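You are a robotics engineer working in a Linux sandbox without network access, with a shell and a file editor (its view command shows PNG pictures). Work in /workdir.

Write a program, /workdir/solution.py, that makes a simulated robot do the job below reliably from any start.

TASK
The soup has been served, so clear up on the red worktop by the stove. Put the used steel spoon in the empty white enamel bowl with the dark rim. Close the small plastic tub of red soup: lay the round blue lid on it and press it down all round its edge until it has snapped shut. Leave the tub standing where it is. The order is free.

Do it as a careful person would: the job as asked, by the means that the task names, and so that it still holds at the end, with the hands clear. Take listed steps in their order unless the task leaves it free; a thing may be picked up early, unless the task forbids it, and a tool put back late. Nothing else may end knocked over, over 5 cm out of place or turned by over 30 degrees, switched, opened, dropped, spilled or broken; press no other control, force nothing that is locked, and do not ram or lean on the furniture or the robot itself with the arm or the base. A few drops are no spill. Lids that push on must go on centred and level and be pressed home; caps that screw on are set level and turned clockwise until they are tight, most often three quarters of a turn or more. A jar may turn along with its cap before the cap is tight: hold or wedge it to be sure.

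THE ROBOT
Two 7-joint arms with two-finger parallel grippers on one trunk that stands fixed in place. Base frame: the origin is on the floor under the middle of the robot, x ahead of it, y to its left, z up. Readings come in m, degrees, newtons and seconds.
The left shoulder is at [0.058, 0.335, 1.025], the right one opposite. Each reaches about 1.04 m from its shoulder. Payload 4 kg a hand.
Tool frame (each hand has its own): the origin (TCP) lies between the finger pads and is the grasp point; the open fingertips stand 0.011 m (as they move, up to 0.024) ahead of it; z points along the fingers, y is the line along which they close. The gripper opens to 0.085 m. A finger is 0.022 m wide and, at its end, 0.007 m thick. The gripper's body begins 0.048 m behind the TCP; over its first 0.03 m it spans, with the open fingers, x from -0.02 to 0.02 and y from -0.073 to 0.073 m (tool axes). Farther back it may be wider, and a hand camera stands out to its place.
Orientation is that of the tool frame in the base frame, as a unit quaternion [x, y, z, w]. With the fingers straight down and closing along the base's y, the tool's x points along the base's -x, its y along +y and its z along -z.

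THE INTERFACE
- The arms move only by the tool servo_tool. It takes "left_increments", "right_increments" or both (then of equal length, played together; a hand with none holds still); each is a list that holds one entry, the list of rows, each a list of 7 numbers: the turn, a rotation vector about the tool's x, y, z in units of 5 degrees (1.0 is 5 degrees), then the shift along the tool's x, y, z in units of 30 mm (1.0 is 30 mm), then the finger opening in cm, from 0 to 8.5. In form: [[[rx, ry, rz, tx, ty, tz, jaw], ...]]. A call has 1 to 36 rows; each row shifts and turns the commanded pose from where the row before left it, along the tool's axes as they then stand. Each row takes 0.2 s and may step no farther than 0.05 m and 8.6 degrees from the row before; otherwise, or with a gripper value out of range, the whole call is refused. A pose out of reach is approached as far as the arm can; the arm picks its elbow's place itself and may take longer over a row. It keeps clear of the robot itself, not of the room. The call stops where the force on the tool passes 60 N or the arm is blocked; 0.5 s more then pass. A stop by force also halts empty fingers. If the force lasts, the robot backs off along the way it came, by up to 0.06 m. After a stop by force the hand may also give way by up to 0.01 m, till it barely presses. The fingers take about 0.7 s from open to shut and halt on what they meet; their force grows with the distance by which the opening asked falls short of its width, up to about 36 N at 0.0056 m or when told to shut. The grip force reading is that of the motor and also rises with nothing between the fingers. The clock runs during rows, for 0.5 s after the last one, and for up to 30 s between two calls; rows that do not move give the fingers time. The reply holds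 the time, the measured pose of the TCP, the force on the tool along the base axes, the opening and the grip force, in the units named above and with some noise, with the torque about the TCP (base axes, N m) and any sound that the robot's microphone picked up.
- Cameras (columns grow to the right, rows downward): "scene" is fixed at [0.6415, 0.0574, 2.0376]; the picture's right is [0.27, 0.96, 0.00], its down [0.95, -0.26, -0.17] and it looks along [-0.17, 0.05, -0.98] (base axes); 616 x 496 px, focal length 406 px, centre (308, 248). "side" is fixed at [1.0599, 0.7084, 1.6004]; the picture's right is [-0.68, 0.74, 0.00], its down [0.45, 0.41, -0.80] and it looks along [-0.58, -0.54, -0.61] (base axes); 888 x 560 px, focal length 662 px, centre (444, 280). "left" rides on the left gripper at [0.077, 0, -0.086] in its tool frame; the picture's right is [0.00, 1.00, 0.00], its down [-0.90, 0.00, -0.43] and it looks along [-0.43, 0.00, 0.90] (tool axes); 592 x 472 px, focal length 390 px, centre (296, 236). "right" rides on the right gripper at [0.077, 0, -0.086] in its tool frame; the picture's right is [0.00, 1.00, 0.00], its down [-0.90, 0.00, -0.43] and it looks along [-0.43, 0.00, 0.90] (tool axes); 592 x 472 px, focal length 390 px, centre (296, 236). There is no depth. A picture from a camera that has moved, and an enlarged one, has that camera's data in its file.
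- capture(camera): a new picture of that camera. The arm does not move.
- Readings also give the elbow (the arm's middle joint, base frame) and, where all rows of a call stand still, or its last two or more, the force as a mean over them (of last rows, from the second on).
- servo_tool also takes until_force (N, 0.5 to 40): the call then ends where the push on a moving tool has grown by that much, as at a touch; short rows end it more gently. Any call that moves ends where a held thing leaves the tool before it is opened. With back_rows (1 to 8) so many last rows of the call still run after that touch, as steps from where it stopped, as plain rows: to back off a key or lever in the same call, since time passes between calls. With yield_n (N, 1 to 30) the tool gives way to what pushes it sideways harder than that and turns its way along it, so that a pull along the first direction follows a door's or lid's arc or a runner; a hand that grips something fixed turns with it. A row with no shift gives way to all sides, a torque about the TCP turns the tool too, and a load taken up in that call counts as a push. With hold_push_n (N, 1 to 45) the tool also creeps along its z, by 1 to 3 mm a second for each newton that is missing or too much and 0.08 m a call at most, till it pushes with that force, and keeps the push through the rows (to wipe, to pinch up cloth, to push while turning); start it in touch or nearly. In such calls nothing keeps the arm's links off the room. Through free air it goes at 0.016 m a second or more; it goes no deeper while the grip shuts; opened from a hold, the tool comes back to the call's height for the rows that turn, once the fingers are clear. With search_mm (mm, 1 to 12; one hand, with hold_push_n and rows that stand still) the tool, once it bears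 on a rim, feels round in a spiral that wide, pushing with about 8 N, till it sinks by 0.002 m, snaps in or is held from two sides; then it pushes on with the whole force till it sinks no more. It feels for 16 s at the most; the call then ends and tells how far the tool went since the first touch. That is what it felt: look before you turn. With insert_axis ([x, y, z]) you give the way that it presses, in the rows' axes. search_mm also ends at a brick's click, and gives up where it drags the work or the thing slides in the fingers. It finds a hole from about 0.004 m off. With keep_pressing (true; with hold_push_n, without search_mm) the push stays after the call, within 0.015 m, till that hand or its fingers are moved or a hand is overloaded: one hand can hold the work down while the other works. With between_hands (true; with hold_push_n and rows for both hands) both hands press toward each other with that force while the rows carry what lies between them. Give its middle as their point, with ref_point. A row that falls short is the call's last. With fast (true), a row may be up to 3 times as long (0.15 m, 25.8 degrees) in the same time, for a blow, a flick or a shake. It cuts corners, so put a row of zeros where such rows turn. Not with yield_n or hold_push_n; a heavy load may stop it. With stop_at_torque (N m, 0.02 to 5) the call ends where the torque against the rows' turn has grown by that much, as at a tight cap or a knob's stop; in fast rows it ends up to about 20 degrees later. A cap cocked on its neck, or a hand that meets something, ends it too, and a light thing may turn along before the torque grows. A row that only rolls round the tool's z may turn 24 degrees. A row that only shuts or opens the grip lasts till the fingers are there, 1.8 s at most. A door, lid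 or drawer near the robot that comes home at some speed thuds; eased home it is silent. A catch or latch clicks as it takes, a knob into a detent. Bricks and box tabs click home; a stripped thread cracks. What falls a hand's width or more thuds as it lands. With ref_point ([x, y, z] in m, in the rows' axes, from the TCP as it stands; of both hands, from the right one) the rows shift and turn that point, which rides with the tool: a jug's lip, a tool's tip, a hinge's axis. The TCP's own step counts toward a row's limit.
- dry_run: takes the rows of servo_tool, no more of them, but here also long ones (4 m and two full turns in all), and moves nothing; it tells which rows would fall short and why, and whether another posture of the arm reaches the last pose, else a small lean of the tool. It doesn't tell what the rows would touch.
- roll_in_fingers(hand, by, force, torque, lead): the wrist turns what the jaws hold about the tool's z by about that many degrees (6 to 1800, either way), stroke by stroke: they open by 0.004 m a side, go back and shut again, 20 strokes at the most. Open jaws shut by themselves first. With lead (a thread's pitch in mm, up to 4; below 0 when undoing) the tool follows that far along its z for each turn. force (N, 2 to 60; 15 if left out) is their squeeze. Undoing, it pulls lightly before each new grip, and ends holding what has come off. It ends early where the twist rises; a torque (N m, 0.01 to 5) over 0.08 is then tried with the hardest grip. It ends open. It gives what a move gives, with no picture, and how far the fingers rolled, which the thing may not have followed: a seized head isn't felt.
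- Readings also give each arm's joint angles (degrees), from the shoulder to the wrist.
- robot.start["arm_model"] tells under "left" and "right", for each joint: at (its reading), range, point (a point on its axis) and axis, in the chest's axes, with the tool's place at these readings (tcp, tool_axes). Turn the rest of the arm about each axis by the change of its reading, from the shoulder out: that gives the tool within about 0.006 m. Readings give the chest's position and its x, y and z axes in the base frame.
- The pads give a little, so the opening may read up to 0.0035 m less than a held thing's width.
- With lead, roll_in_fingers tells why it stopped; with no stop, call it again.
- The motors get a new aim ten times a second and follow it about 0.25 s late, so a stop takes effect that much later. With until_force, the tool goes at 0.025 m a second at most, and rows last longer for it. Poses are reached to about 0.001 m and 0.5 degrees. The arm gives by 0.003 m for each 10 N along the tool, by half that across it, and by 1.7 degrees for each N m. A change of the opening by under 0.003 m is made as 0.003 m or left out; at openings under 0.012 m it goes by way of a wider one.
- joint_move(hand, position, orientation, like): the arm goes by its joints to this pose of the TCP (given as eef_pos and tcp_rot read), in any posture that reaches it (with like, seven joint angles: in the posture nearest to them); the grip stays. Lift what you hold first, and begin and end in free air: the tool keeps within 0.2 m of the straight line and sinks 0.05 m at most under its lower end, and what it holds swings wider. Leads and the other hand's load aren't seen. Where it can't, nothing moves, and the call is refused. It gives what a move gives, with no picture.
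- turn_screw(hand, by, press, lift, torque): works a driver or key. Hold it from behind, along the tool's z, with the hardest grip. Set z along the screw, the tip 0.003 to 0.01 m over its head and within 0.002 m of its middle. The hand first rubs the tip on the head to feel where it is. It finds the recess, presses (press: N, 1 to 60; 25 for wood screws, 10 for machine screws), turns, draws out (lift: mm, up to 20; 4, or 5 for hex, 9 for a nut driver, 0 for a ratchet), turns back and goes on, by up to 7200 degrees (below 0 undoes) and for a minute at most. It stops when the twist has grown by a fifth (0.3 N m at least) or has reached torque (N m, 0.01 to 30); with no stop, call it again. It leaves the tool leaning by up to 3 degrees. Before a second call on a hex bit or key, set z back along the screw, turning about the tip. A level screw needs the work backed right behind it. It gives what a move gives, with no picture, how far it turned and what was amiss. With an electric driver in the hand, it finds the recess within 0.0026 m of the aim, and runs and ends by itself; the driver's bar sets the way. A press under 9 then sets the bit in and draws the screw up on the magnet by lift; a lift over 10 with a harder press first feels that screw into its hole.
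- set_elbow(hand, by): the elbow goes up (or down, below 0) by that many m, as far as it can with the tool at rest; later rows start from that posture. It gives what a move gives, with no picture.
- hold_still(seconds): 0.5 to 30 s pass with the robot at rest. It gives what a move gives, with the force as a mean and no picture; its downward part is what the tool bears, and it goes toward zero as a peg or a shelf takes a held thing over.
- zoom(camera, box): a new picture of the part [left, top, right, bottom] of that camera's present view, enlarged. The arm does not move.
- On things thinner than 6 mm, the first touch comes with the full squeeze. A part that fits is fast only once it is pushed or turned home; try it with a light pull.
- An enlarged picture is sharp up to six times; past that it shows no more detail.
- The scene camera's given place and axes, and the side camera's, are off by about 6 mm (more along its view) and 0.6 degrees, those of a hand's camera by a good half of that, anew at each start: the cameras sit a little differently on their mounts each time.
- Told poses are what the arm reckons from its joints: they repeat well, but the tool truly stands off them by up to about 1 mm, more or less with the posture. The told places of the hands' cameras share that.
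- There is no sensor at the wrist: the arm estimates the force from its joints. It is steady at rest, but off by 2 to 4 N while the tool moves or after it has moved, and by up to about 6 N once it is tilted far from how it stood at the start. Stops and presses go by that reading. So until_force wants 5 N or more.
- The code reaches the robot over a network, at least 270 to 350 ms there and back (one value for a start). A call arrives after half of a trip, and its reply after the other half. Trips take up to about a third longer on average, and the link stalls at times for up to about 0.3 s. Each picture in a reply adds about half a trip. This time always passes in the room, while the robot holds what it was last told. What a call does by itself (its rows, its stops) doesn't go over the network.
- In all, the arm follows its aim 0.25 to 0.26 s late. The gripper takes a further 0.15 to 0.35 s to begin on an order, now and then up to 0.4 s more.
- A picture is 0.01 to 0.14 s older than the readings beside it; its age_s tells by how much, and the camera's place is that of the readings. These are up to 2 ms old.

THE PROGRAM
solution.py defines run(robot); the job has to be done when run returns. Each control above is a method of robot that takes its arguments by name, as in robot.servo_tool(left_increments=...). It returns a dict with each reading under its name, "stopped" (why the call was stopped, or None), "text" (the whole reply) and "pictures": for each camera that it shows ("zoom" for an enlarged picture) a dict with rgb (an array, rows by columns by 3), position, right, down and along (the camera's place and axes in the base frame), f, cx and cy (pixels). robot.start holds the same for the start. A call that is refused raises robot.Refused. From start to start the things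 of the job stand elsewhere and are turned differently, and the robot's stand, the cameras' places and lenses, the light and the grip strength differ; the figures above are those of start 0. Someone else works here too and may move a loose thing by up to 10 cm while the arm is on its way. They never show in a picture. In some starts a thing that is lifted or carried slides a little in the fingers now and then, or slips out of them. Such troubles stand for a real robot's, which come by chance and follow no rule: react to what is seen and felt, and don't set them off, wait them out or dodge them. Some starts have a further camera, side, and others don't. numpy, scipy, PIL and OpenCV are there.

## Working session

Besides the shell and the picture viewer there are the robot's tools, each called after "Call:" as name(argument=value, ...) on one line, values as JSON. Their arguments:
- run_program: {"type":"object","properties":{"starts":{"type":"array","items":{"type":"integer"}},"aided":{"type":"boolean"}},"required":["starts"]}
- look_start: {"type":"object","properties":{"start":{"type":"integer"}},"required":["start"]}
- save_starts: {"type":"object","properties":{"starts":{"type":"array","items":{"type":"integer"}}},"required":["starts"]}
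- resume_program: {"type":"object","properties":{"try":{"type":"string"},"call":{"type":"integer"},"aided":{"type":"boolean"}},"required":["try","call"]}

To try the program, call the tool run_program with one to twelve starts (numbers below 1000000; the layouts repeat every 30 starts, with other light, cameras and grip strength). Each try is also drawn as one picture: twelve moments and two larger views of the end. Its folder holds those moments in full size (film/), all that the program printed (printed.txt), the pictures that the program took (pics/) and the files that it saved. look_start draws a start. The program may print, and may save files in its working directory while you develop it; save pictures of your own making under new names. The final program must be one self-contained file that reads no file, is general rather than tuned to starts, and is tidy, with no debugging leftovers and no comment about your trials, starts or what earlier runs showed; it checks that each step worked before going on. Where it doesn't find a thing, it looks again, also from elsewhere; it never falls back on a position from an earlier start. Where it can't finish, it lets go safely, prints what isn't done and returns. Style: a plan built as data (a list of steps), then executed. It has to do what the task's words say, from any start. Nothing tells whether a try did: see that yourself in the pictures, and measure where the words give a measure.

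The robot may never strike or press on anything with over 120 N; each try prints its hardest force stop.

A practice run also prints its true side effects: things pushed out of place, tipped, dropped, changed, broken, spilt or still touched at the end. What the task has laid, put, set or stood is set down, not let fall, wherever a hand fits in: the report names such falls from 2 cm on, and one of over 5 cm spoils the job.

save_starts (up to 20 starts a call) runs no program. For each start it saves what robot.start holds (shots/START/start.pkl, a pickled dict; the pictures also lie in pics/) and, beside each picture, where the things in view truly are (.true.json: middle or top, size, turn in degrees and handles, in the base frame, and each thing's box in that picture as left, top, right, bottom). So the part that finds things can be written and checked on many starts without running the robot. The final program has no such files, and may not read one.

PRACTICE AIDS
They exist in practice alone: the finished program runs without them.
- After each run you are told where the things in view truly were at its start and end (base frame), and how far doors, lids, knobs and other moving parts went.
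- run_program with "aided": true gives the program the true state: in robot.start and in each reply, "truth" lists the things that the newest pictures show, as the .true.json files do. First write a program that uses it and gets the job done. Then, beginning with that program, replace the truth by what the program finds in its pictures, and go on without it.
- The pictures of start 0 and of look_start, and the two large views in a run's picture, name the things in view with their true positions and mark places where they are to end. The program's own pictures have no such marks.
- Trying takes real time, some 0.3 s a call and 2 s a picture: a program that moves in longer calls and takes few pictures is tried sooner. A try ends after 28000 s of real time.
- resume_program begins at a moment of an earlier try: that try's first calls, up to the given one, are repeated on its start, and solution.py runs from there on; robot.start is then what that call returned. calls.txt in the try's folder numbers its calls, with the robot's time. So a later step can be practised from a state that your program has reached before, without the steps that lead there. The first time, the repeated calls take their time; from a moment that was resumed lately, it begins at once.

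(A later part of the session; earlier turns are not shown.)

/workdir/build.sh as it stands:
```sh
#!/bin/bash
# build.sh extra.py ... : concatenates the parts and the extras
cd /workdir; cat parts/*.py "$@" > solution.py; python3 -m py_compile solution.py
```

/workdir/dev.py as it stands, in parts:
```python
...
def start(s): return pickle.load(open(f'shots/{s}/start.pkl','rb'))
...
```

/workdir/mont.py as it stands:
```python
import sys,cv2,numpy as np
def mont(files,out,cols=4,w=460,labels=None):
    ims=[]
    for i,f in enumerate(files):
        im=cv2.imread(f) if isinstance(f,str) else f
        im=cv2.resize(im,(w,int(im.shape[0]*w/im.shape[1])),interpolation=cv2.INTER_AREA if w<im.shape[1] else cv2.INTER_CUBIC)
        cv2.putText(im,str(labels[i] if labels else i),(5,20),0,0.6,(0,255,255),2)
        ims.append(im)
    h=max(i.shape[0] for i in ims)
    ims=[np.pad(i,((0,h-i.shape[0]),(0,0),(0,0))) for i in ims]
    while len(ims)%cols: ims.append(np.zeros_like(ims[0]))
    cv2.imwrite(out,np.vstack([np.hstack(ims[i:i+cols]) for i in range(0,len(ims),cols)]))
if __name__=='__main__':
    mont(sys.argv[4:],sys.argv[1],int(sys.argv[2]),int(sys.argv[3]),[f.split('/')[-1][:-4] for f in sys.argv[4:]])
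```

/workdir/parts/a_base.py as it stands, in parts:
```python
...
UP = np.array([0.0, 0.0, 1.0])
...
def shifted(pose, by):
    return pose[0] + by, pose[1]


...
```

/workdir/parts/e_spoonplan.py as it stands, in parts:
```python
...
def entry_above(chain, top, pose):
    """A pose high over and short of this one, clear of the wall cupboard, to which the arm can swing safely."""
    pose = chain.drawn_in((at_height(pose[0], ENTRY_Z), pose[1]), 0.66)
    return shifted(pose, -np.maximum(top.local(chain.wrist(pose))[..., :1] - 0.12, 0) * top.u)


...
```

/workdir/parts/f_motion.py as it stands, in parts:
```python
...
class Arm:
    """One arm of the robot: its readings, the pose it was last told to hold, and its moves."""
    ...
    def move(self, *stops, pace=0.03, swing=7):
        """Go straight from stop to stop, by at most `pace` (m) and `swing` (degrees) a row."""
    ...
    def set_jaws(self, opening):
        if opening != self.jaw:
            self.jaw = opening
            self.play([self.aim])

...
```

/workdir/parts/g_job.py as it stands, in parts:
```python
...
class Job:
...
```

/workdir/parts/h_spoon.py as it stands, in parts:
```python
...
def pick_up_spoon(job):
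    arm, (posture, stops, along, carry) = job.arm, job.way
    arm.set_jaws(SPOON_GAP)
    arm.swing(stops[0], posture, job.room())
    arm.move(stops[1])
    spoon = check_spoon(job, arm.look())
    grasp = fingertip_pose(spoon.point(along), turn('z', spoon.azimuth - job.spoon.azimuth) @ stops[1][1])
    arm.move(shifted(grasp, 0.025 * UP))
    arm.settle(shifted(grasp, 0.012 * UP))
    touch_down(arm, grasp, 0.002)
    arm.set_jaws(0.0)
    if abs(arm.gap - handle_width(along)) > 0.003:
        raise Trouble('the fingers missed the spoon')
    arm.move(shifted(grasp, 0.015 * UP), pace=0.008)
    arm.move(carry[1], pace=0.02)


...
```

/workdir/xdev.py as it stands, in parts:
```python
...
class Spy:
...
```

```bash
cd /workdir; cut -c1-170 runs/019*/printed.txt | sed 's/; bowl.*//'
```

```text
== -33 -0.062 0.04 0.002
  #1 capture scene spoon [0.603, 0.026, 0.914] y38.0 t0 [0.91, 0.919]
  #2 servo_tool l t=38 [0.5578, -0.009, 0.9595] F [-0.8, -1.4, 1.8] gap 0.0396 [ 11  62 -38  35   2 100 108]
  #3 servo_tool l t=39 [0.5583, -0.0091, 0.9418] F [0.6, -2.1, 2.6] gap 0.0396 [ 11  63 -38  37   2  97 109]
  #4 servo_tool l t=41 [0.5583, -0.0089, 0.9345] F [0.2, -0.7, 4.0] gap 0.04 [ 11  63 -38  38   2  96 109] stopped in row 7 (left hand): the force on the tool changed by 
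  #5 servo_tool l t=42 [0.5583, -0.0091, 0.9345] F [0.2, -0.9, 5.9] gap 0.04 [ 11  63 -38  38   2  96 109]
  #6 capture scene spoon [0.603, 0.026, 0.914] y38.0 t0 [0.91, 0.919]
  #7 servo_tool l t=44 [0.5583, -0.0081, 0.9359] F [-1.1, 1.2, 7.2] gap 0.0158 [ 11  63 -38  38   2  96 109]
  #8 capture scene spoon [0.603, 0.026, 0.915] y38.0 t0 [0.91, 0.919]
  #9 servo_tool l t=46 [0.5582, -0.0094, 0.9503] F [0.8, 0.1, 1.4] gap 0.0 [ 11  63 -38  36   2  98 108] stopped in row 3 (left hand): the held thing left the tool; the c
the left hand stopped: stopped in row 3 (left hand): the held thing left the tool; the commanded pose is now the measured one
  #10 servo_tool l t=48 [0.5582, -0.0095, 0.9502] F [0.8, 0.3, 1.3] gap 0.04 [ 11  63 -38  36   2  98 108]
== -33 -0.062 0.04 0.002
  #11 capture scene spoon [0.602, 0.025, 0.914] y37.0 t0 [0.91, 0.919]
  #12 servo_tool l t=50 [0.5566, -0.0094, 0.9597] F [-2.6, -1.0, 2.2] gap 0.04 [ 12  63 -38  34   2 101 109]
  #13 servo_tool l t=51 [0.5566, -0.0094, 0.9429] F [0.9, -1.3, 4.7] gap 0.04 [ 11  63 -38  36   2  98 109]
  #14 servo_tool l t=53 [0.5565, -0.0096, 0.9343] F [-0.3, -1.5, 5.4] gap 0.04 [ 11  64 -38  37   2  97 110] stopped in row 7 (left hand): the force on the tool changed b
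  #15 servo_tool l t=54 [0.5565, -0.0096, 0.9343] F [-0.5, -1.3, 7.6] gap 0.04 [ 11  64 -38  37   2  97 110]
  #16 capture scene spoon [0.602, 0.025, 0.914] y37.0 t0 [0.91, 0.919]
  #17 servo_tool l t=57 [0.5569, -0.0088, 0.9359] F [-0.8, 0.8, 9.4] gap 0.0158 [ 11  64 -38  37   2  97 110]
  #18 capture scene spoon [0.602, 0.025, 0.914] y37.0 t0 [0.91, 0.919]
  #19 servo_tool l t=59 [0.5565, -0.0097, 0.95] F [-0.2, -2.2, 3.4] gap 0.0158 [ 11  63 -38  35   2  99 109]
  #20 capture scene spoon [0.601, 0.024, 0.928] y37.0 t0 [0.924, 0.933]
  #21 servo_tool l t=61 [0.5562, -0.0096, 0.9653] F [0.6, -1.2, 3.1] gap 0.0158 [ 12  63 -38  33   2 101 108]
  #22 capture scene spoon [0.601, 0.024, 0.943] y37.0 t0 [0.939, 0.948]
  #23 servo_tool l t=64 [0.5563, -0.0094, 0.9375] F [-1.0, 0.4, 3.0] gap 0.0158 [ 11  64 -38  37   2  98 110]
  #24 servo_tool l t=65 [0.5562, -0.0096, 0.9379] F [-0.8, 0.0, 3.4] gap 0.04 [ 11  64 -38  37   2  98 110]
== -11 -0.062 0.04 0.002
  #25 capture scene spoon [0.601, 0.024, 0.914] y37.0 t0 [0.91, 0.919]
  #26 servo_tool l t=68 [0.5489, -0.0159, 0.9609] F [-2.0, -1.7, 2.1] gap 0.0396 [ 18  51 -31  50  13  86 102]
  #27 servo_tool l t=69 [0.5486, -0.015, 0.9435] F [-1.6, -1.9, 3.5] gap 0.04 [ 18  51 -31  53  13  84 102]
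  #28 servo_tool l t=71 [0.5487, -0.0151, 0.9338] F [-2.5, -1.1, 5.2] gap 0.0396 [ 18  52 -31  54  13  82 102] stopped in row 7 (left hand): the force on the tool changed
  #29 servo_tool l t=72 [0.5487, -0.0152, 0.9337] F [-2.9, -1.0, 7.3] gap 0.0396 [ 18  51 -31  54  13  82 102]
  #30 capture scene spoon [0.601, 0.024, 0.914] y37.0 t0 [0.91, 0.919]
  #31 servo_tool l t=75 [0.5489, -0.0145, 0.9355] F [-4.1, 0.8, 9.9] gap 0.0166 [ 18  51 -31  54  13  82 102]
  #32 capture scene spoon [0.601, 0.025, 0.915] y37.0 t0 [0.91, 0.919]
  #33 servo_tool l t=77 [0.5487, -0.0148, 0.9497] F [-2.4, -0.8, 1.3] gap 0.0166 [ 18  51 -31  52  13  84 102]
  #34 capture scene spoon [0.601, 0.024, 0.929] y37.0 t0 [0.924, 0.934]
  #35 servo_tool l t=79 [0.5488, -0.0149, 0.9654] F [-1.4, -1.5, 4.0] gap 0.0166 [ 18  50 -31  50  13  87 102]
  #36 capture scene spoon [0.601, 0.024, 0.944] y37.0 t0 [0.938, 0.949]
  #37 servo_tool l t=81 [0.5486, -0.0148, 0.9371] F [-1.9, -1.5, 3.4] gap 0.0166 [ 18  51 -31  54  13  83 102]
  #38 servo_tool l t=83 [0.5488, -0.0147, 0.9381] F [-1.8, -1.0, 3.7] gap 0.04 [ 18  51 -31  53  13  83 102]
== -11 -0.062 0.03 0.005
  #39 capture scene spoon [0.601, 0.024, 0.914] y37.0 t0 [0.91, 0.919]
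  #40 servo_tool l t=84 [0.5488, -0.0152, 0.9604] F [0.1, 0.5, 3.1] gap 0.04 [ 18  50 -31  51  13  86 102]
  #41 servo_tool l t=86 [0.549, -0.0152, 0.9602] F [-0.7, -0.1, 2.9] gap 0.0299 [ 18  50 -31  51  13  86 102]
  #42 servo_tool l t=87 [0.5484, -0.0148, 0.9431] F [-0.6, 0.1, 4.2] gap 0.0299 [ 18  51 -31  53  13  84 102]
  #43 servo_tool l t=89 [0.5485, -0.0148, 0.9349] F [-1.8, -0.2, 5.3] gap 0.0299 [ 18  51 -31  54  13  82 102] stopped in row 7 (left hand): the force on the tool changed
  #44 servo_tool l t=90 [0.5485, -0.0151, 0.9348] F [-2.7, 0.4, 11.4] gap 0.0302 [ 18  51 -31  54  13  82 102]
  #45 capture scene spoon [0.601, 0.024, 0.914] y37.0 t0 [0.91, 0.919]
  #46 servo_tool l t=92 [0.5494, -0.0149, 0.9356] F [-4.0, 2.2, 12.8] gap 0.0166 [ 18  51 -31  54  13  82 102]
  #47 capture scene spoon [0.601, 0.024, 0.914] y37.0 t0 [0.91, 0.919]
  #48 servo_tool l t=94 [0.5488, -0.0148, 0.9495] F [-3.3, 1.4, 3.6] gap 0.0166 [ 18  51 -31  52  13  85 102]
  #49 capture scene spoon [0.601, 0.024, 0.928] y37.0 t0 [0.923, 0.933]
  #50 servo_tool l t=97 [0.5487, -0.0151, 0.9657] F [-0.9, -0.3, 2.1] gap 0.0166 [ 18  50 -31  50  13  86 102]
  #51 capture scene spoon [0.601, 0.023, 0.944] y37.0 t0 [0.939, 0.949]
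  #52 servo_tool l t=99 [0.5491, -0.0152, 0.9379] F [-2.0, 1.4, 4.3] gap 0.0166 [ 18  51 -31  54  13  83 102]
  #53 servo_tool l t=100 [0.5489, -0.0152, 0.9381] F [-2.0, 1.1, 4.6] gap 0.04 [ 18  51 -31  54  13  83 102]
```

```bash
cd /workdir; sed -i 's/touch_down(arm, grasp, 0.002)/touch_down(arm, grasp, 0.003)/' parts/h_spoon.py; cat > x2.py <<'E'
def run(robot):
    job=Job(Spy(robot))
    for attempt in range(5):
        try:
            for step in (survey,choose_spoon_grasp,pick_up_spoon,set_spoon_in_bowl,survey):
                t=_time.process_time(); print(step.__name__); step(job); print(' cpu',_time.process_time()-t)
                if step is choose_spoon_grasp: print(job.way[2],job.way[3][-1])
            job.robot.capture(camera='scene')
            return
        except Trouble as t:
            print('TROUBLE',t); arm=job.arm
            back = shifted(arm.aim, -0.03 * arm.aim[1][:, 2])
            arm.move(back, pace=0.008)
            arm.move(entry_above(arm.chain, job.top, back))
E
./build.sh xdev.py x2.py && echo ok
cat > show.sh <<'E'
#!/bin/bash
# show.sh rundir [pattern]
cut -c1-260 $1/printed.txt | sed -e 's/np.float64//g; s/array//g; s/stopped in row \([0-9]*\) ([a-z]* hand): /STOP\1 /; s/the force on the tool changed by as much.*/force/; s/servo_tool/sv/' | grep -E "${2:-.}"
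E
chmod +x show.sh
```

```text
ok
```

Call:
run_program(starts=[1,0,3], aided=true)

```text
start 1: the program ran to its end; ended at 159 s after 64 calls; force stops 0; side effects: none; picture: runs/020_start1/film.png
truly, at the start (base frame, m): spoon middle [0.65, 0.146, 0.914], turned -128.0 degrees; enamel bowl middle [0.91, -0.04, 0.953], turned -46.0 degrees; soup tub middle [0.771, -0.2, 0.945], turned 133.0 degrees; soup tub lid middle [0.609, -0.071, 0.915], turned -135.0 degrees
truly, at the end (base frame, m): spoon middle [0.936, -0.022, 0.966], turned -134.0 degrees; enamel bowl middle [0.91, -0.04, 0.953], turned -46.0 degrees; soup tub middle [0.771, -0.2, 0.945], turned 133.0 degrees; soup tub lid middle [0.609, -0.071, 0.915], turned -135.0 degrees
truly, parts that move: stove-side top drawer slides from 0 (shut) to 410 (open) mm: 0 at the start, 0 to 0 on the way, 0 at the end; front right burner knob turns from 0 (shut) to 170 (open) degrees: 0 at the start, 0 to 0 on the way, 0 at the end; back right burner knob turns from 0 (shut) to 170 (open) degrees: 0 at the start, 0 to 0 on the way, 0 at the end; stove-side second drawer slides from 0 (shut) to 410 (open) mm: 0 at the start, 0 to 0 on the way, 0 at the end
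owl
  #52 servo_tool r t=129 [0.9627, 0.0156, 1.1412] F [0.7, 3.8, -0.3] gap 0.0164 [  6  64 -41  36  18  12  30]
  #53 capture right spoon [0.947, -0.011, 1.086] y-133.0 t45 [1.018, 1.154]; bowl [0.91, -0.04, 0.953] y-46.0 t0 [0.91, 0.995]; tub [0.771, -0.2, 0.945] y133.0 t0 [0.91, 0.98]; lid [0.609, -0.071, 0.915] y-135.0 t0 [0.91, 0.92]
    find_bowl -> None
bowl None [ 0.9148 -0.0405  0.994 ]
  #54 servo_tool r t=136 [0.9623, 0.0151, 1.051] F [0.5, 2.3, 1.2] gap 0.0164 [  4  68 -42  44  19   0  32]
  #55 servo_tool r t=138 [0.9621, 0.0146, 1.0324] F [0.5, 4.5, 2.5] gap 0.0164 [  3  70 -42  46  20  -2  32]
False
  #56 capture right spoon [0.946, -0.011, 0.977] y-133.0 t45 [0.909, 1.045]; bowl [0.91, -0.04, 0.953] y-46.0 t0 [0.91, 0.995]; tub [0.771, -0.2, 0.945] y133.0 t0 [0.91, 0.98]; lid [0.609, -0.071, 0.915] y-135.0 t0 [0.91, 0.92]
  #57 servo_tool r t=140 [0.9619, 0.0154, 1.0316] F [0.3, 3.3, 1.3] gap 0.0319 [  3  70 -42  46  20  -2  32]
  #58 capture right spoon [0.936, -0.022, 0.966] y-134.0 t39 [0.907, 1.026]; bowl [0.91, -0.04, 0.953] y-46.0 t0 [0.91, 0.995]; tub [0.771, -0.2, 0.945] y133.0 t0 [0.91, 0.98]; lid [0.609, -0.071, 0.915] y-135.0 t0 [0.91, 0.92]
  #59 servo_tool r t=143 [0.9375, -0.0013, 1.0378] F [1.1, 3.3, 0.1] gap 0.0319 [  0  65 -40  56  18  -7  31]
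  #60 servo_tool r t=145 [0.8165, 0.1053, 1.1595] F [2.2, 2.9, -0.2] gap 0.0319 [ 23  42 -12  69  -6  -8  25]
 cpu 1.2409269110000007
survey
  #61 joint_move r t=152 [0.2995, -0.4804, 1.2002] F [0.6, 4.9, -0.3] gap 0.0319 [ 69 -45  34  95  38 104 -24]
  #62 joint_move l t=155 [0.5724, 0.1255, 1.2846] F [-1.8, 0.5, -1.2] gap 0.0853 [ -5  10 -18  67 -20  68  34]
  #63 capture left spoon [0.936, -0.022, 0.966] y-134.0 t39 [0.907, 1.026]; bowl [0.91, -0.04, 0.953] y-46.0 t0 [0.91, 0.995]; tub [0.771, -0.2, 0.945] y133.0 t0 [0.91, 0.98]; lid [0.609, -0.071, 0.915] y-135.0 t0 [0.91, 0.92]
    fit_worktop -> (Worktop(corner=array([ 0.4306, -0.0158,  0.91  ]), azimuth=np.float64(-44.81796727333029)), 0.980)
    find_tub -> [ 0.7731 -0.1992  0.98  ]
    find_bowl -> [ 0.9143 -0.0404  0.994 ]
    find_lid -> [ 0.6105 -0.0709  0.92  ]
    fit_spoon -> (Spoon(centre=array([ 0.7578, -0.1439,  0.91  ]), azimuth=np.float64(254.69568328151107)), 0.125)
 cpu 2.544647310000002
  #64 capture scene spoon [0.936, -0.022, 0.966] y-134.0 t39 [0.907, 1.026]; bowl [0.91, -0.04, 0.953] y-46.0 t0 [0.91, 0.995]; tub [0.771, -0.2, 0.945] y133.0 t0 [0.91, 0.98]; lid [0.609, -0.071, 0.915] y-135.0 t0 [0.91, 0.92]

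start 0: the program ran to its end; ended at 115 s after 45 calls; force stops 0; side effects: none; picture: runs/020_start0/film.png
truly, at the start (base frame, m): spoon middle [0.765, 0.171, 0.914], turned 73.0 degrees; enamel bowl middle [0.849, 0.031, 0.953], turned -49.0 degrees; soup tub middle [0.765, -0.14, 0.945], turned -85.0 degrees; soup tub lid middle [0.597, -0.039, 0.915], turned -135.0 degrees
truly, at the end (base frame, m): spoon middle [0.875, 0.005, 0.968], turned 136.0 degrees; enamel bowl middle [0.849, 0.031, 0.953], turned -49.0 degrees; soup tub middle [0.765, -0.14, 0.945], turned -85.0 degrees; soup tub lid middle [0.597, -0.039, 0.915], turned -135.0 degrees
truly, parts that move: front right burner knob turns from 0 (shut) to 170 (open) degrees: 0 at the start, 0 to 0 on the way, 0 at the end; stove-side top drawer slides from 0 (shut) to 410 (open) mm: 0 at the start, 0 to 0 on the way, 0 at the end; back right burner knob turns from 0 (shut) to 170 (open) degrees: 0 at the start, 0 to 0 on the way, 0 at the end; stove-side second drawer slides from 0 (shut) to 410 (open) mm: 0 at the start, 0 to 0 on the way, 0 at the end
n_in_bowl
  #33 servo_tool l t=89 [0.8959, -0.015, 1.1308] F [-2.2, 1.4, 0.3] gap 0.0164 [ 12  53  -1  45 -62  34  71]
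  #34 capture left spoon [0.872, 0.009, 1.081] y136.0 t36 [1.025, 1.138]; bowl [0.849, 0.031, 0.953] y-49.0 t0 [0.91, 0.995]; tub [0.765, -0.14, 0.945] y-85.0 t0 [0.91, 0.98]; lid [0.597, -0.039, 0.915] y-135.0 t0 [0.91, 0.92]
    find_bowl -> None
bowl None [0.8504 0.0308 0.994 ]
  #35 servo_tool l t=95 [0.8962, -0.0147, 1.041] F [0.2, -0.2, 4.0] gap 0.0161 [  8  57 -10  53 -73  26  92]
  #36 servo_tool l t=99 [0.896, -0.0148, 1.0204] F [-1.5, 1.6, 3.9] gap 0.0161 [  7  59 -13  54 -75  24  97]
False
  #37 capture left spoon [0.875, 0.005, 0.969] y135.0 t39 [0.909, 1.029]; bowl [0.849, 0.031, 0.953] y-49.0 t1 [0.909, 0.998]; tub [0.765, -0.14, 0.945] y-85.0 t0 [0.91, 0.98]; lid [0.597, -0.039, 0.915] y-135.0 t0 [0.91, 0.92]
  #38 servo_tool l t=102 [0.8958, -0.0148, 1.0212] F [-1.1, 1.4, 2.4] gap 0.0329 [  7  58 -13  54 -75  24  97]
  #39 capture left spoon [0.875, 0.005, 0.968] y136.0 t40 [0.906, 1.031]; bowl [0.849, 0.031, 0.953] y-49.0 t0 [0.91, 0.995]; tub [0.765, -0.14, 0.945] y-85.0 t0 [0.91, 0.98]; lid [0.597, -0.039, 0.915] y-135.0 t0 [0.91, 0.92]
  #40 servo_tool l t=104 [0.876, 0.0057, 1.0324] F [-1.1, 0.3, 0.7] gap 0.0329 [  4  55 -17  61 -78  23 103]
  #41 servo_tool l t=106 [0.8619, 0.0079, 1.1586] F [-1.8, 1.2, 2.0] gap 0.0329 [ 10  45  -4  54 -63  33  75]
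 cpu 1.2715951600000004
survey
  #42 joint_move l t=109 [0.6414, 0.1258, 1.285] F [-2.0, -1.4, 1.4] gap 0.0329 [ -1  20 -16  53 -17  72  34]
  #43 servo_tool l t=111 [0.6416, 0.1257, 1.2848] F [-2.1, -1.4, 1.2] gap 0.0853 [ -1  20 -16  53 -17  72  34]
  #44 capture left spoon [0.875, 0.005, 0.968] y136.0 t40 [0.906, 1.031]; bowl [0.849, 0.031, 0.953] y-49.0 t0 [0.91, 0.995]; tub [0.765, -0.14, 0.945] y-85.0 t0 [0.91, 0.98]; lid [0.597, -0.039, 0.915] y-135.0 t0 [0.91, 0.92]
    fit_worktop -> (Worktop(corner=array([ 0.5005, -0.0168,  0.91  ]), azimuth=np.float64(-44.759594980112375)), 0.901)
    find_tub -> [ 0.7656 -0.1395  0.98  ]
    find_bowl -> [0.8505 0.0306 0.994 ]
    find_lid -> [ 0.598  -0.0396  0.92  ]
    fit_spoon -> (Spoon(centre=array([ 0.8287, -0.1363,  0.91  ]), azimuth=np.float64(152.94587926484044)), 0.214)
 cpu 2.6944742779999977
  #45 capture scene spoon [0.875, 0.005, 0.968] y136.0 t40 [0.906, 1.031]; bowl [0.849, 0.031, 0.953] y-49.0 t0 [0.91, 0.995]; tub [0.765, -0.14, 0.945] y-85.0 t0 [0.91, 0.98]; lid [0.597, -0.039, 0.915] y-135.0 t0 [0.91, 0.92]

start 3: the program ran to its end; ended at 109 s after 44 calls; force stops 0; side effects: none; picture: runs/020_start3/film.png
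truly, at the start (base frame, m): spoon middle [0.603, 0.026, 0.914], turned 38.0 degrees; enamel bowl middle [0.841, -0.03, 0.953], turned 46.0 degrees; soup tub middle [0.757, -0.193, 0.945], turned 17.0 degrees; soup tub lid middle [0.636, -0.099, 0.915], turned -135.0 degrees
truly, at the end (base frame, m): spoon middle [0.865, -0.051, 0.967], turned 135.0 degrees; enamel bowl middle [0.841, -0.03, 0.953], turned 46.0 degrees; soup tub middle [0.757, -0.193, 0.945], turned 17.0 degrees; soup tub lid middle [0.636, -0.099, 0.915], turned -135.0 degrees
truly, parts that move: stove-side top drawer slides from 0 (shut) to 410 (open) mm: 0 at the start, 0 to 0 on the way, 0 at the end; stove-side second drawer slides from 0 (shut) to 410 (open) mm: 0 at the start, 0 to 0 on the way, 0 at the end; front right burner knob turns from 0 (shut) to 170 (open) degrees: 0 at the start, 0 to 0 on the way, 0 at the end; back right burner knob turns from 0 (shut) to 170 (open) degrees: 0 at the start, 0 to 0 on the way, 0 at the end
5 109]
 cpu 0.13370570700000073
set_spoon_in_bowl
  #32 servo_tool l t=87 [0.8646, -0.0749, 1.1484] F [-3.3, -0.7, 3.4] gap 0.0166 [25 53 -6 30  6 42 12]
  #33 capture left spoon [0.845, -0.048, 1.09] y135.0 t45 [1.021, 1.158]; bowl [0.841, -0.03, 0.953] y46.0 t0 [0.91, 0.995]; tub [0.757, -0.193, 0.945] y17.0 t0 [0.91, 0.98]; lid [0.636, -0.099, 0.915] y-135.0 t0 [0.91, 0.92]
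    find_bowl -> None
bowl None [ 0.8446 -0.0305  0.994 ]
  #34 servo_tool l t=93 [0.8964, -0.0908, 1.0579] F [-2.8, -1.1, 2.2] gap 0.0166 [25 61 -6 29  6 34 12]
  #35 servo_tool l t=96 [0.896, -0.0905, 1.038] F [-2.8, -1.0, 2.0] gap 0.0166 [25 61 -6 33  7 31 11]
False
  #36 capture left spoon [0.877, -0.063, 0.979] y135.0 t45 [0.91, 1.047]; bowl [0.841, -0.03, 0.953] y46.0 t0 [0.91, 0.995]; tub [0.757, -0.193, 0.945] y17.0 t0 [0.91, 0.98]; lid [0.636, -0.099, 0.915] y-135.0 t0 [0.91, 0.92]
  #37 servo_tool l t=98 [0.8961, -0.0905, 1.0381] F [-2.7, -0.9, 2.5] gap 0.0328 [25 61 -6 33  7 31 11]
  #38 capture left spoon [0.865, -0.051, 0.967] y135.0 t39 [0.907, 1.026]; bowl [0.841, -0.03, 0.953] y46.0 t0 [0.91, 0.995]; tub [0.757, -0.193, 0.945] y17.0 t0 [0.91, 0.98]; lid [0.636, -0.099, 0.915] y-135.0 t0 [0.91, 0.92]
  #39 servo_tool l t=100 [0.8739, -0.0788, 1.0545] F [-4.6, -1.3, 1.5] gap 0.0328 [25 55 -5 42  7 27 10]
  #40 servo_tool l t=102 [0.8092, -0.0472, 1.1595] F [-1.7, -1.2, 2.7] gap 0.0328 [24 40 -6 53  7 32 10]
 cpu 0.827428287
survey
  #41 joint_move l t=105 [0.6082, 0.0913, 1.2848] F [-1.6, -1.0, 3.4] gap 0.0328 [  2  16 -17  60 -15  68  29]
  #42 servo_tool l t=106 [0.6085, 0.091, 1.2844] F [-1.7, -1.1, 3.4] gap 0.0853 [  2  16 -17  59 -15  68  29]
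  #43 capture left spoon [0.865, -0.051, 0.967] y135.0 t39 [0.907, 1.026]; bowl [0.841, -0.03, 0.953] y46.0 t0 [0.91, 0.995]; tub [0.757, -0.193, 0.945] y17.0 t0 [0.91, 0.98]; lid [0.636, -0.099, 0.915] y-135.0 t0 [0.91, 0.92]
    fit_worktop -> (Worktop(corner=array([ 0.467, -0.051,  0.91 ]), azimuth=np.float64(-44.783685618984265)), 1.000)
    find_tub -> [ 0.759  -0.1913  0.98  ]
    find_bowl -> [ 0.8444 -0.0308  0.994 ]
    find_lid -> [ 0.6385 -0.098   0.92  ]
    fit_spoon -> (Spoon(centre=array([ 1.0273, -0.1829,  0.91  ]), azimuth=np.float64(140.05374193699637)), 0.225)
 cpu 1.8267206519999988
  #44 capture scene spoon [0.865, -0.051, 0.967] y135.0 t39 [0.907, 1.026]; bowl [0.841, -0.03, 0.953] y46.0 t0 [0.91, 0.995]; tub [0.757, -0.193, 0.945] y17.0 t0 [0.91, 0.98]; lid [0.636, -0.099, 0.915] y-135.0 t0 [0.91, 0.92]
```

```bash
cd /workdir; for s in 1 0 3; do ./show.sh runs/020_start$s 'TROUBLE|STOP.*held|gap 0.0 .*TROUBLE'; ls runs/020_start$s/pics/*_{left,right}.png | tail -4 | tr '\n' ' '; echo; done; python3 mont.py tmp/m.png 4 440 $(for s in 1 0 3; do ls runs/020_start$s/pics/*.png | grep -v scene | tail -4; done)
```

```text
TROUBLE the fingers missed the spoon
  #33 sv r t=84 [0.658, 0.1435, 1.0695] F [1.1, 3.8, -0.4] gap 0.0 [ 23  46 -32  47  18  59   9] STOP7 the held thing left the tool; the commanded pose is now the
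TROUBLE the right hand stopped: STOP7 the held thing left the tool; the commanded pose is now the measured one
runs/020_start1/pics/072_right.png runs/020_start1/pics/076_right.png runs/020_start1/pics/078_right.png runs/020_start1/pics/084_left.png 
TROUBLE neither arm can take the spoon to the bowl
runs/020_start0/pics/046_left.png runs/020_start0/pics/050_left.png runs/020_start0/pics/053_left.png runs/020_start0/pics/059_left.png 
TROUBLE the fingers missed the spoon
runs/020_start3/pics/045_left.png runs/020_start3/pics/049_left.png runs/020_start3/pics/051_left.png runs/020_start3/pics/058_left.png 
```

View /workdir/tmp/m.png

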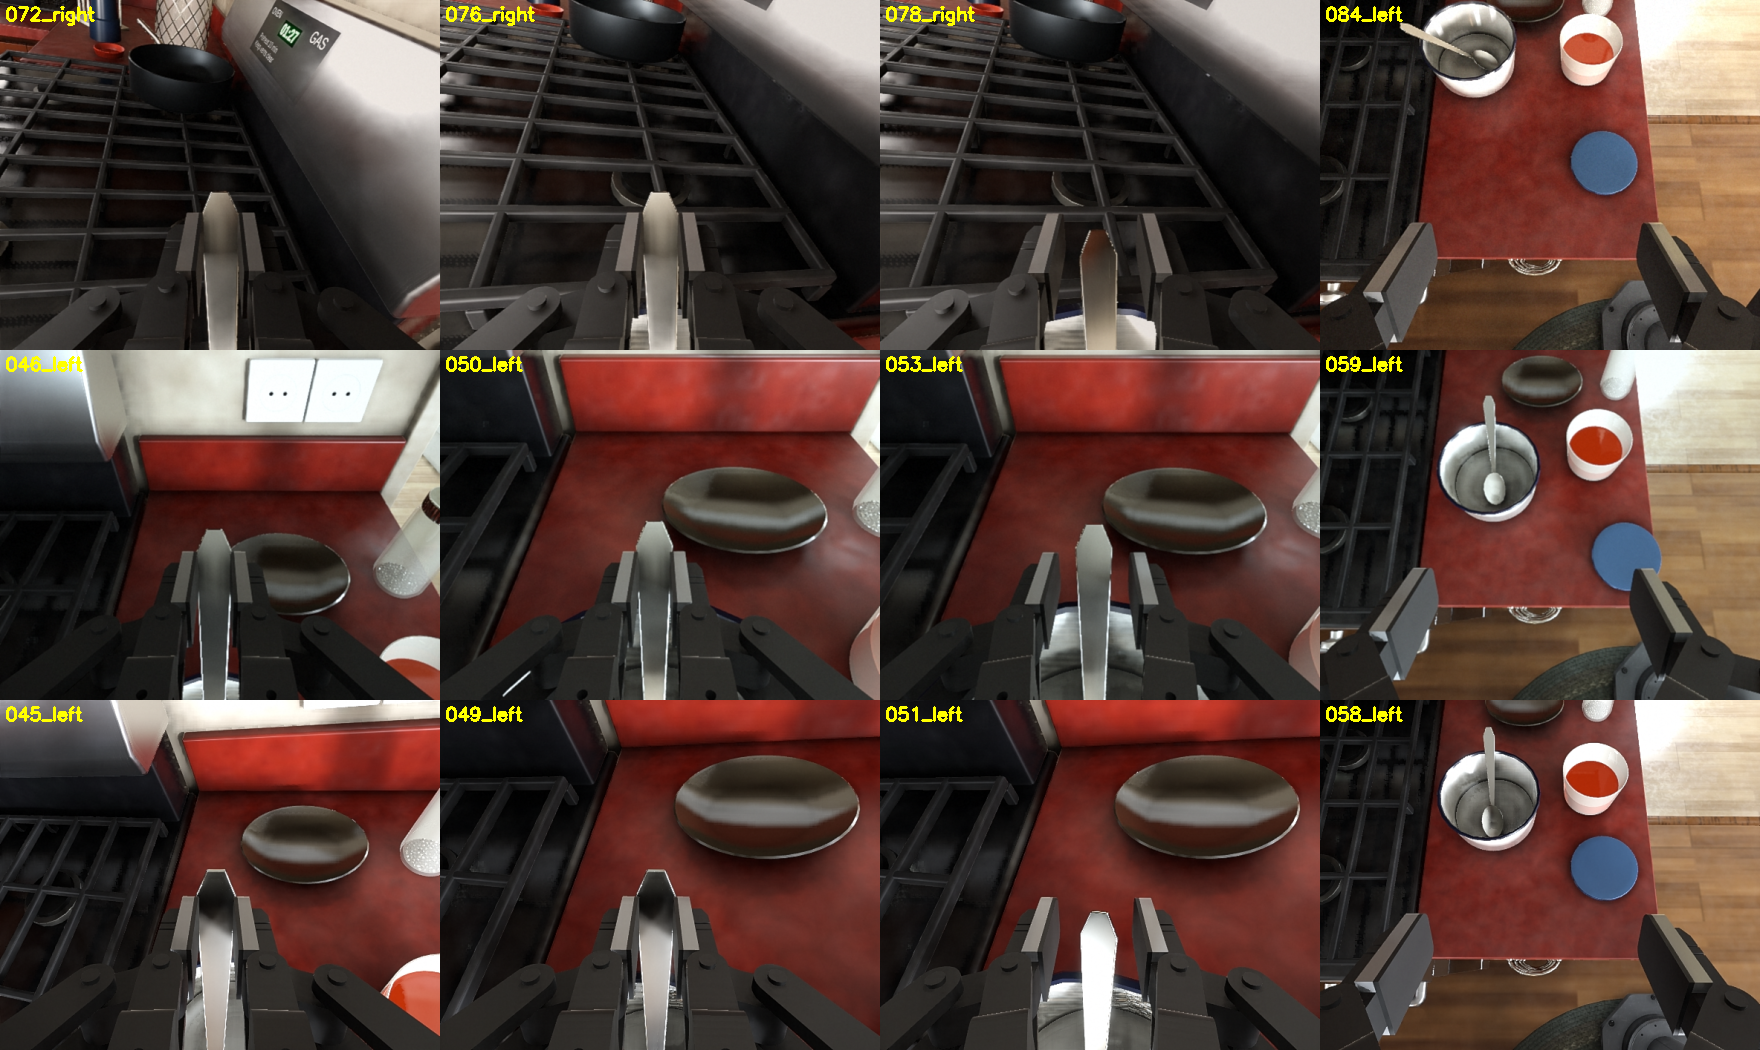

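```bash
cd /workdir; for s in 1 0 3; do echo == $s; ./show.sh runs/020_start$s 'TROUBLE|capture|STOP|fit_spoon|^-0' | sed 's/; bowl.*//' | cut -c1-150; done
```

```text
== 1
  #1 capture scene spoon [0.65, 0.146, 0.914] y-128.0 t0 [0.91, 0.919]
  #4 capture left spoon [0.65, 0.146, 0.914] y-128.0 t0 [0.91, 0.919]
    fit_spoon -> (Spoon(centre=([0.652 , 0.1473, 0.91  ]), azimuth=(231.80947719972963)), 0.982)
-0.062 (([0.9621, 0.0158, 1.0323]), ([[ 0.0803,  0.5582,  0.8258],
  #9 capture right spoon [0.65, 0.146, 0.914] y-128.0 t0 [0.91, 0.919]
    fit_spoon -> (Spoon(centre=([0.6498, 0.1484, 0.91  ]), azimuth=(231.99055323652192)), 0.689)
  #13 sv r t=42 [0.6852, 0.193, 0.9349] F [0.0, 2.8, 0.6] gap 0.04 [ 27  58 -28  47  21  46   6] STOP10 force
TROUBLE the fingers missed the spoon
  #20 capture left spoon [0.622, 0.096, 0.914] y-127.0 t0 [0.91, 0.919]
    fit_spoon -> (Spoon(centre=([0.6238, 0.0968, 0.91  ]), azimuth=(232.92621586818746)), 0.893)
-0.062 (([0.9616, 0.0158, 1.0323]), ([[ 0.0803,  0.5582,  0.8258],
  #25 capture right spoon [0.622, 0.096, 0.914] y-127.0 t0 [0.91, 0.919]
    fit_spoon -> (Spoon(centre=([0.6224, 0.0986, 0.91  ]), azimuth=(233.14660074112055)), 0.765)
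  #29 sv r t=78 [0.6566, 0.1437, 0.9348] F [0.8, 2.2, 1.2] gap 0.04 [ 21  51 -30  64  22  38   5] STOP10 force
  #33 sv r t=84 [0.658, 0.1435, 1.0695] F [1.1, 3.8, -0.4] gap 0.0 [ 23  46 -32  47  18  59   9] STOP7 the held thing left the tool; the commanded pos
TROUBLE the right hand stopped: STOP7 the held thing left the tool; the commanded pose is now the measured one
  #38 capture left spoon [0.651, 0.135, 0.914] y-127.0 t0 [0.91, 0.919]
    fit_spoon -> (Spoon(centre=([0.6539, 0.1362, 0.91  ]), azimuth=(233.5939368702322)), 0.982)
-0.062 (([0.9622, 0.0159, 1.0323]), ([[ 0.0803,  0.5582,  0.8258],
  #43 capture right spoon [0.651, 0.135, 0.914] y-127.0 t0 [0.91, 0.919]
    fit_spoon -> (Spoon(centre=([0.6514, 0.1371, 0.91  ]), azimuth=(233.5118469565647)), 0.765)
  #47 sv r t=119 [0.6852, 0.1827, 0.9348] F [1.4, 2.9, 0.3] gap 0.04 [ 25  57 -29  49  20  46   8] STOP11 force
  #53 capture right spoon [0.947, -0.011, 1.086] y-133.0 t45 [1.018, 1.154]
  #56 capture right spoon [0.946, -0.011, 0.977] y-133.0 t45 [0.909, 1.045]
  #58 capture right spoon [0.936, -0.022, 0.966] y-134.0 t39 [0.907, 1.026]
  #63 capture left spoon [0.936, -0.022, 0.966] y-134.0 t39 [0.907, 1.026]
    fit_spoon -> (Spoon(centre=([ 0.7578, -0.1439,  0.91  ]), azimuth=(254.69568328151107)), 0.125)
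  #64 capture scene spoon [0.936, -0.022, 0.966] y-134.0 t39 [0.907, 1.026]
== 0
  #1 capture scene spoon [0.765, 0.171, 0.914] y73.0 t0 [0.91, 0.919]
  #4 capture left spoon [0.765, 0.171, 0.914] y73.0 t0 [0.91, 0.919]
    fit_spoon -> (Spoon(centre=([0.7649, 0.1695, 0.91  ]), azimuth=(72.47966427093728)), 0.634)
  #8 capture left spoon [0.765, 0.171, 0.914] y73.0 t0 [0.91, 0.919]
    fit_spoon -> (Spoon(centre=([0.7656, 0.1711, 0.91  ]), azimuth=(72.4884841883347)), 0.635)
  #10 sv l t=36 [0.7551, 0.1413, 0.939] F [0.5, -1.2, 2.9] gap 0.0 [15 47  0 57  0 55  0] STOP16 force
  #16 capture left spoon [0.716, 0.122, 0.914] y85.0 t0 [0.91, 0.919]
    fit_spoon -> (Spoon(centre=([0.7168, 0.1222, 0.91  ]), azimuth=(84.12385848967007)), 0.393)
TROUBLE neither arm can take the spoon to the bowl
  #20 capture left spoon [0.716, 0.122, 0.914] y85.0 t0 [0.91, 0.919]
    fit_spoon -> (Spoon(centre=([0.7168, 0.1223, 0.91  ]), azimuth=(84.1809348252489)), 0.571)
-0.062 (([ 0.896 , -0.0148,  1.0224]), ([[ 0.2534, -0.7071,  0.6601],
  #24 capture left spoon [0.716, 0.122, 0.914] y85.0 t0 [0.91, 0.919]
    fit_spoon -> (Spoon(centre=([0.7166, 0.1217, 0.91  ]), azimuth=(84.6808936937099)), 0.383)
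  #28 sv l t=78 [0.7115, 0.0646, 0.9349] F [-2.5, -0.8, 1.7] gap 0.04 [ 10  60   5  38 -38  83  93] STOP10 force
  #34 capture left spoon [0.872, 0.009, 1.081] y136.0 t36 [1.025, 1.138]
  #37 capture left spoon [0.875, 0.005, 0.969] y135.0 t39 [0.909, 1.029]
  #39 capture left spoon [0.875, 0.005, 0.968] y136.0 t40 [0.906, 1.031]
  #44 capture left spoon [0.875, 0.005, 0.968] y136.0 t40 [0.906, 1.031]
    fit_spoon -> (Spoon(centre=([ 0.8287, -0.1363,  0.91  ]), azimuth=(152.94587926484044)), 0.214)
  #45 capture scene spoon [0.875, 0.005, 0.968] y136.0 t40 [0.906, 1.031]
== 3
  #1 capture scene spoon [0.603, 0.026, 0.914] y38.0 t0 [0.91, 0.919]
  #4 capture left spoon [0.603, 0.026, 0.914] y38.0 t0 [0.91, 0.919]
    fit_spoon -> (Spoon(centre=([0.6054, 0.0268, 0.91  ]), azimuth=(37.581567544590925)), 0.964)
-0.062 (([ 0.8977, -0.0838,  1.0359]), ([[ 0.2988, -0.7071,  0.6409],
  #8 capture left spoon [0.603, 0.026, 0.914] y38.0 t0 [0.91, 0.919]
    fit_spoon -> (Spoon(centre=([0.6033, 0.0255, 0.91  ]), azimuth=(37.41516939332571)), 1.000)
  #12 sv l t=40 [0.555, -0.012, 0.9346] F [-1.0, -1.5, 3.3] gap 0.0396 [ 13  57 -36  46   8  89 106] STOP10 force
TROUBLE the fingers missed the spoon
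  #19 capture left spoon [0.672, 0.092, 0.914] y38.0 t0 [0.91, 0.919]
    fit_spoon -> (Spoon(centre=([0.674 , 0.0927, 0.91  ]), azimuth=(37.826311002364726)), 0.982)
-0.062 (([ 0.8959, -0.091 ,  1.0381]), ([[ 0.3838, -0.5582,  0.7356],
  #23 capture left spoon [0.672, 0.092, 0.914] y38.0 t0 [0.91, 0.919]
    fit_spoon -> (Spoon(centre=([0.6719, 0.091 , 0.91  ]), azimuth=(37.572558111740065)), 0.982)
  #27 sv l t=75 [0.6205, 0.0508, 0.9337] F [-1.6, 0.1, 3.4] gap 0.04 [ 12  57 -32  41  16  90 110] STOP11 force
  #33 capture left spoon [0.845, -0.048, 1.09] y135.0 t45 [1.021, 1.158]
  #36 capture left spoon [0.877, -0.063, 0.979] y135.0 t45 [0.91, 1.047]
  #38 capture left spoon [0.865, -0.051, 0.967] y135.0 t39 [0.907, 1.026]
  #43 capture left spoon [0.865, -0.051, 0.967] y135.0 t39 [0.907, 1.026]
    fit_spoon -> (Spoon(centre=([ 1.0273, -0.1829,  0.91  ]), azimuth=(140.05374193699637)), 0.225)
  #44 capture scene spoon [0.865, -0.051, 0.967] y135.0 t39 [0.907, 1.026]
```

```bash
cd /workdir; cat > x3.py <<'E'
def run(robot):
    robot=Spy(robot); side='left' if robot.start['left_eef_pos'][2]<1.1 else 'right'
    arm=Arm.__new__(Arm); arm.robot,arm.side,arm.reply=robot,side,robot.start
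    arm.aim,arm.jaw,arm.resting,arm.mount=arm.pose,0.04,False,None
    robot.capture(camera=side)
    arm.move(shifted(arm.aim,-0.003*UP)); robot.capture(camera=side)
    arm.set_jaws(0.0); robot.capture(camera=side)
E
./build.sh xdev.py x3.py; ./show.sh runs/020_start3 | sed -n '18,32p' | cut -c1-130;  ./show.sh runs/020_start1 | sed -n '18,32p' | cut -c1-130
```

```text
pick_up_spoon
  #5 sv l t=26 [0.6179, 0.0794, 1.2844] F [-2.4, 0.8, 2.6] gap 0.0396 [  5  18 -14  57 -15  68  28]
  #6 joint_move l t=30 [0.4314, 0.0486, 1.16] F [0.5, -1.6, 3.9] gap 0.0396 [  6  33 -41  51  -1 106  99]
  #7 sv l t=33 [0.5551, -0.01, 1.0357] F [-0.9, -2.8, 3.9] gap 0.0396 [ 17  56 -36  28   8 106 104]
  #8 capture left spoon [0.603, 0.026, 0.914] y38.0 t0 [0.91, 0.919]; bowl [0.841, -0.03, 0.953] y46.0 t0 [0.91, 0.995]; tub [0.75
    fit_spoon -> (Spoon(centre=([0.6033, 0.0255, 0.91  ]), azimuth=(37.41516939332571)), 1.000)
  #9 sv l t=35 [0.5546, -0.0105, 0.9605] F [0.1, -1.6, 2.1] gap 0.0396 [ 14  56 -36  43   8  93 105]
  #10 sv l t=36 [0.5549, -0.011, 0.9477] F [-0.6, -1.8, 1.7] gap 0.0396 [ 13  57 -36  45   8  91 106]
  #11 sv l t=37 [0.5553, -0.0122, 0.9468] F [-0.9, -1.7, 1.4] gap 0.0396 [ 14  57 -36  44   8  91 106]
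  #12 sv l t=40 [0.555, -0.012, 0.9346] F [-1.0, -1.5, 3.3] gap 0.0396 [ 13  57 -36  46   8  89 106] STOP10 force
  #13 sv l t=41 [0.555, -0.0121, 0.9346] F [-1.3, -1.2, 6.9] gap 0.04 [ 13  57 -36  46   8  89 106]
  #14 sv l t=43 [0.5556, -0.0116, 0.9358] F [-1.5, -0.5, 9.6] gap 0.0 [ 13  57 -36  46   8  89 106]
TROUBLE the fingers missed the spoon
  #15 sv l t=44 [0.5637, -0.0049, 0.9593] F [0.1, 0.8, 3.1] gap 0.0 [ 14  57 -36  41   8  94 106]
  #16 sv l t=47 [0.4329, 0.0556, 1.1591] F [-1.7, 0.1, 2.7] gap 0.0 [  5  32 -41  52  -1 106 100]
       [ 0.9567,  0.1893, -0.221 ]]))
pick_up_spoon
  #6 sv r t=28 [0.3, -0.4802, 1.1997] F [0.4, 3.8, 1.6] gap 0.04 [ 16 -23  35  95   7  85  20]
  #7 joint_move r t=32 [0.5929, 0.1217, 1.1599] F [1.4, 2.5, 0.0] gap 0.04 [ 22  36 -35  50  17  66   4]
  #8 sv r t=34 [0.6867, 0.1926, 1.0348] F [-0.5, 1.3, -2.3] gap 0.04 [ 29  56 -30  32  20  63   8]
  #9 capture right spoon [0.65, 0.146, 0.914] y-128.0 t0 [0.91, 0.919]; bowl [0.91, -0.04, 0.953] y-46.0 t0 [0.91, 0.995]; tub [0.
    fit_spoon -> (Spoon(centre=([0.6498, 0.1484, 0.91  ]), azimuth=(231.99055323652192)), 0.689)
  #10 sv r t=36 [0.685, 0.1928, 0.9605] F [1.5, 1.7, -0.1] gap 0.04 [ 27  57 -29  45  21  50   6]
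  #11 sv r t=38 [0.6844, 0.1929, 0.9459] F [0.4, 2.8, -0.7] gap 0.04 [ 27  57 -29  46  21  48   6]
  #12 sv r t=39 [0.6853, 0.1932, 0.9477] F [0.4, 3.0, 0.1] gap 0.04 [ 27  58 -29  46  21  48   6]
  #13 sv r t=42 [0.6852, 0.193, 0.9349] F [0.0, 2.8, 0.6] gap 0.04 [ 27  58 -28  47  21  46   6] STOP10 force
  #14 sv r t=43 [0.6852, 0.1932, 0.9348] F [-0.2, 2.6, 2.9] gap 0.04 [ 27  58 -28  48  21  46   6]
  #15 sv r t=44 [0.6843, 0.1938, 0.9358] F [-0.4, 2.7, 3.3] gap 0.0 [ 27  58 -28  48  21  46   5]
TROUBLE the fingers missed the spoon
  #16 sv r t=46 [0.675, 0.1802, 0.9561] F [1.5, 3.0, -0.7] gap 0.0 [ 26  54 -29  51  21  46   5]
```

Call:
resume_program(try="runs/020_start3", call=12, aided=true)

```text
start 3: the program ran to its end; ended at 45 s after 5 calls; force stops 0; side effects: none; picture: runs/021_start3/film.png
truly, at the start (base frame, m): spoon middle [0.603, 0.026, 0.914], turned 38.0 degrees; enamel bowl middle [0.841, -0.03, 0.953], turned 46.0 degrees; soup tub middle [0.757, -0.193, 0.945], turned 17.0 degrees; soup tub lid middle [0.636, -0.099, 0.915], turned -135.0 degrees
truly, at the end (base frame, m): spoon middle [0.672, 0.092, 0.914], turned 38.0 degrees; enamel bowl middle [0.841, -0.03, 0.953], turned 46.0 degrees; soup tub middle [0.757, -0.193, 0.945], turned 17.0 degrees; soup tub lid middle [0.636, -0.099, 0.915], turned -135.0 degrees; stove-side top drawer middle [0.761, -0.05, 0.768], slid to 0.0 (shut 0.0, open 0.41); stove-side second drawer middle [0.76, -0.049, 0.602], slid to 0.0 (shut 0.0, open 0.41); front right burner knob middle [0.764, 0.339, 0.824], turned to 0.0 degrees (shut 0.0, open 170.0)
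truly, parts that move: stove-side top drawer slides from 0 (shut) to 410 (open) mm: 0 at the start, 0 to 0 on the way, 0 at the end; stove-side second drawer slides from 0 (shut) to 410 (open) mm: 0 at the start, 0 to 0 on the way, 0 at the end; front right burner knob turns from 0 (shut) to 170 (open) degrees: 0 at the start, 0 to 0 on the way, 0 at the end
  #1 capture left spoon [0.672, 0.092, 0.914] y38.0 t0 [0.91, 0.919]; bowl [0.841, -0.03, 0.953] y46.0 t0 [0.91, 0.995]; tub [0.757, -0.193, 0.945] y17.0 t0 [0.91, 0.98]; lid [0.636, -0.099, 0.915] y-135.0 t0 [0.91, 0.92]
  #2 servo_tool l t=41 [0.555, -0.0123, 0.9345] F [-1.4, -1.2, 6.7] gap 0.04 [ 13  57 -36  46   8  89 106]
  #3 capture left spoon [0.672, 0.092, 0.914] y38.0 t0 [0.91, 0.919]; bowl [0.841, -0.03, 0.953] y46.0 t0 [0.91, 0.995]; tub [0.757, -0.193, 0.945] y17.0 t0 [0.91, 0.98]; lid [0.636, -0.099, 0.915] y-135.0 t0 [0.91, 0.92]
  #4 servo_tool l t=44 [0.5556, -0.0117, 0.936] F [-1.8, -0.3, 7.4] gap 0.0 [ 13  57 -36  46   8  89 106]
  #5 capture left spoon [0.672, 0.092, 0.914] y38.0 t0 [0.91, 0.919]; bowl [0.841, -0.03, 0.953] y46.0 t0 [0.91, 0.995]; tub [0.757, -0.193, 0.945] y17.0 t0 [0.91, 0.98]; lid [0.636, -0.099, 0.915] y-135.0 t0 [0.91, 0.92]
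```

Call:
resume_program(try="runs/020_start1", call=13, aided=true)

```text
start 1: the program ran to its end; ended at 46 s after 5 calls; force stops 0; side effects: none; picture: runs/022_start1/film.png
truly, at the start (base frame, m): spoon middle [0.65, 0.146, 0.914], turned -128.0 degrees; enamel bowl middle [0.91, -0.04, 0.953], turned -46.0 degrees; soup tub middle [0.771, -0.2, 0.945], turned 133.0 degrees; soup tub lid middle [0.609, -0.071, 0.915], turned -135.0 degrees
truly, at the end (base frame, m): spoon middle [0.622, 0.096, 0.914], turned -127.0 degrees; enamel bowl middle [0.91, -0.04, 0.953], turned -46.0 degrees; soup tub middle [0.771, -0.2, 0.945], turned 133.0 degrees; front right burner knob middle [0.729, 0.374, 0.824], turned to 0.0 degrees (shut 0.0, open 170.0); stove-side top drawer middle [0.725, -0.015, 0.768], slid to 0.0 (shut 0.0, open 0.41); soup tub lid middle [0.609, -0.071, 0.915], turned -135.0 degrees; back right burner knob middle [0.796, 0.442, 0.824], turned to 0.0 degrees (shut 0.0, open 170.0); stove-side second drawer middle [0.725, -0.014, 0.602], slid to 0.0 (shut 0.0, open 0.41)
truly, parts that move: stove-side top drawer slides from 0 (shut) to 410 (open) mm: 0 at the start, 0 to 0 on the way, 0 at the end; front right burner knob turns from 0 (shut) to 170 (open) degrees: 0 at the start, 0 to 0 on the way, 0 at the end; back right burner knob turns from 0 (shut) to 170 (open) degrees: 0 at the start, 0 to 0 on the way, 0 at the end; stove-side second drawer slides from 0 (shut) to 410 (open) mm: 0 at the start, 0 to 0 on the way, 0 at the end
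  #1 capture right spoon [0.622, 0.096, 0.914] y-127.0 t0 [0.91, 0.919]; bowl [0.91, -0.04, 0.953] y-46.0 t0 [0.91, 0.995]; tub [0.771, -0.2, 0.945] y133.0 t0 [0.91, 0.98]; lid [0.609, -0.071, 0.915] y-135.0 t0 [0.91, 0.92]
  #2 servo_tool r t=43 [0.685, 0.1935, 0.9344] F [-0.1, 2.7, 2.7] gap 0.04 [ 27  58 -28  48  21  46   6]
  #3 capture right spoon [0.622, 0.096, 0.914] y-127.0 t0 [0.91, 0.919]; bowl [0.91, -0.04, 0.953] y-46.0 t0 [0.91, 0.995]; tub [0.771, -0.2, 0.945] y133.0 t0 [0.91, 0.98]; lid [0.609, -0.071, 0.915] y-135.0 t0 [0.91, 0.92]
  #4 servo_tool r t=45 [0.6849, 0.1936, 0.936] F [-0.2, 1.5, 4.3] gap 0.0 [ 27  58 -28  48  21  46   6]
  #5 capture right spoon [0.622, 0.096, 0.914] y-127.0 t0 [0.91, 0.919]; bowl [0.91, -0.04, 0.953] y-46.0 t0 [0.91, 0.995]; tub [0.771, -0.2, 0.945] y133.0 t0 [0.91, 0.98]; lid [0.609, -0.071, 0.915] y-135.0 t0 [0.91, 0.92]
```

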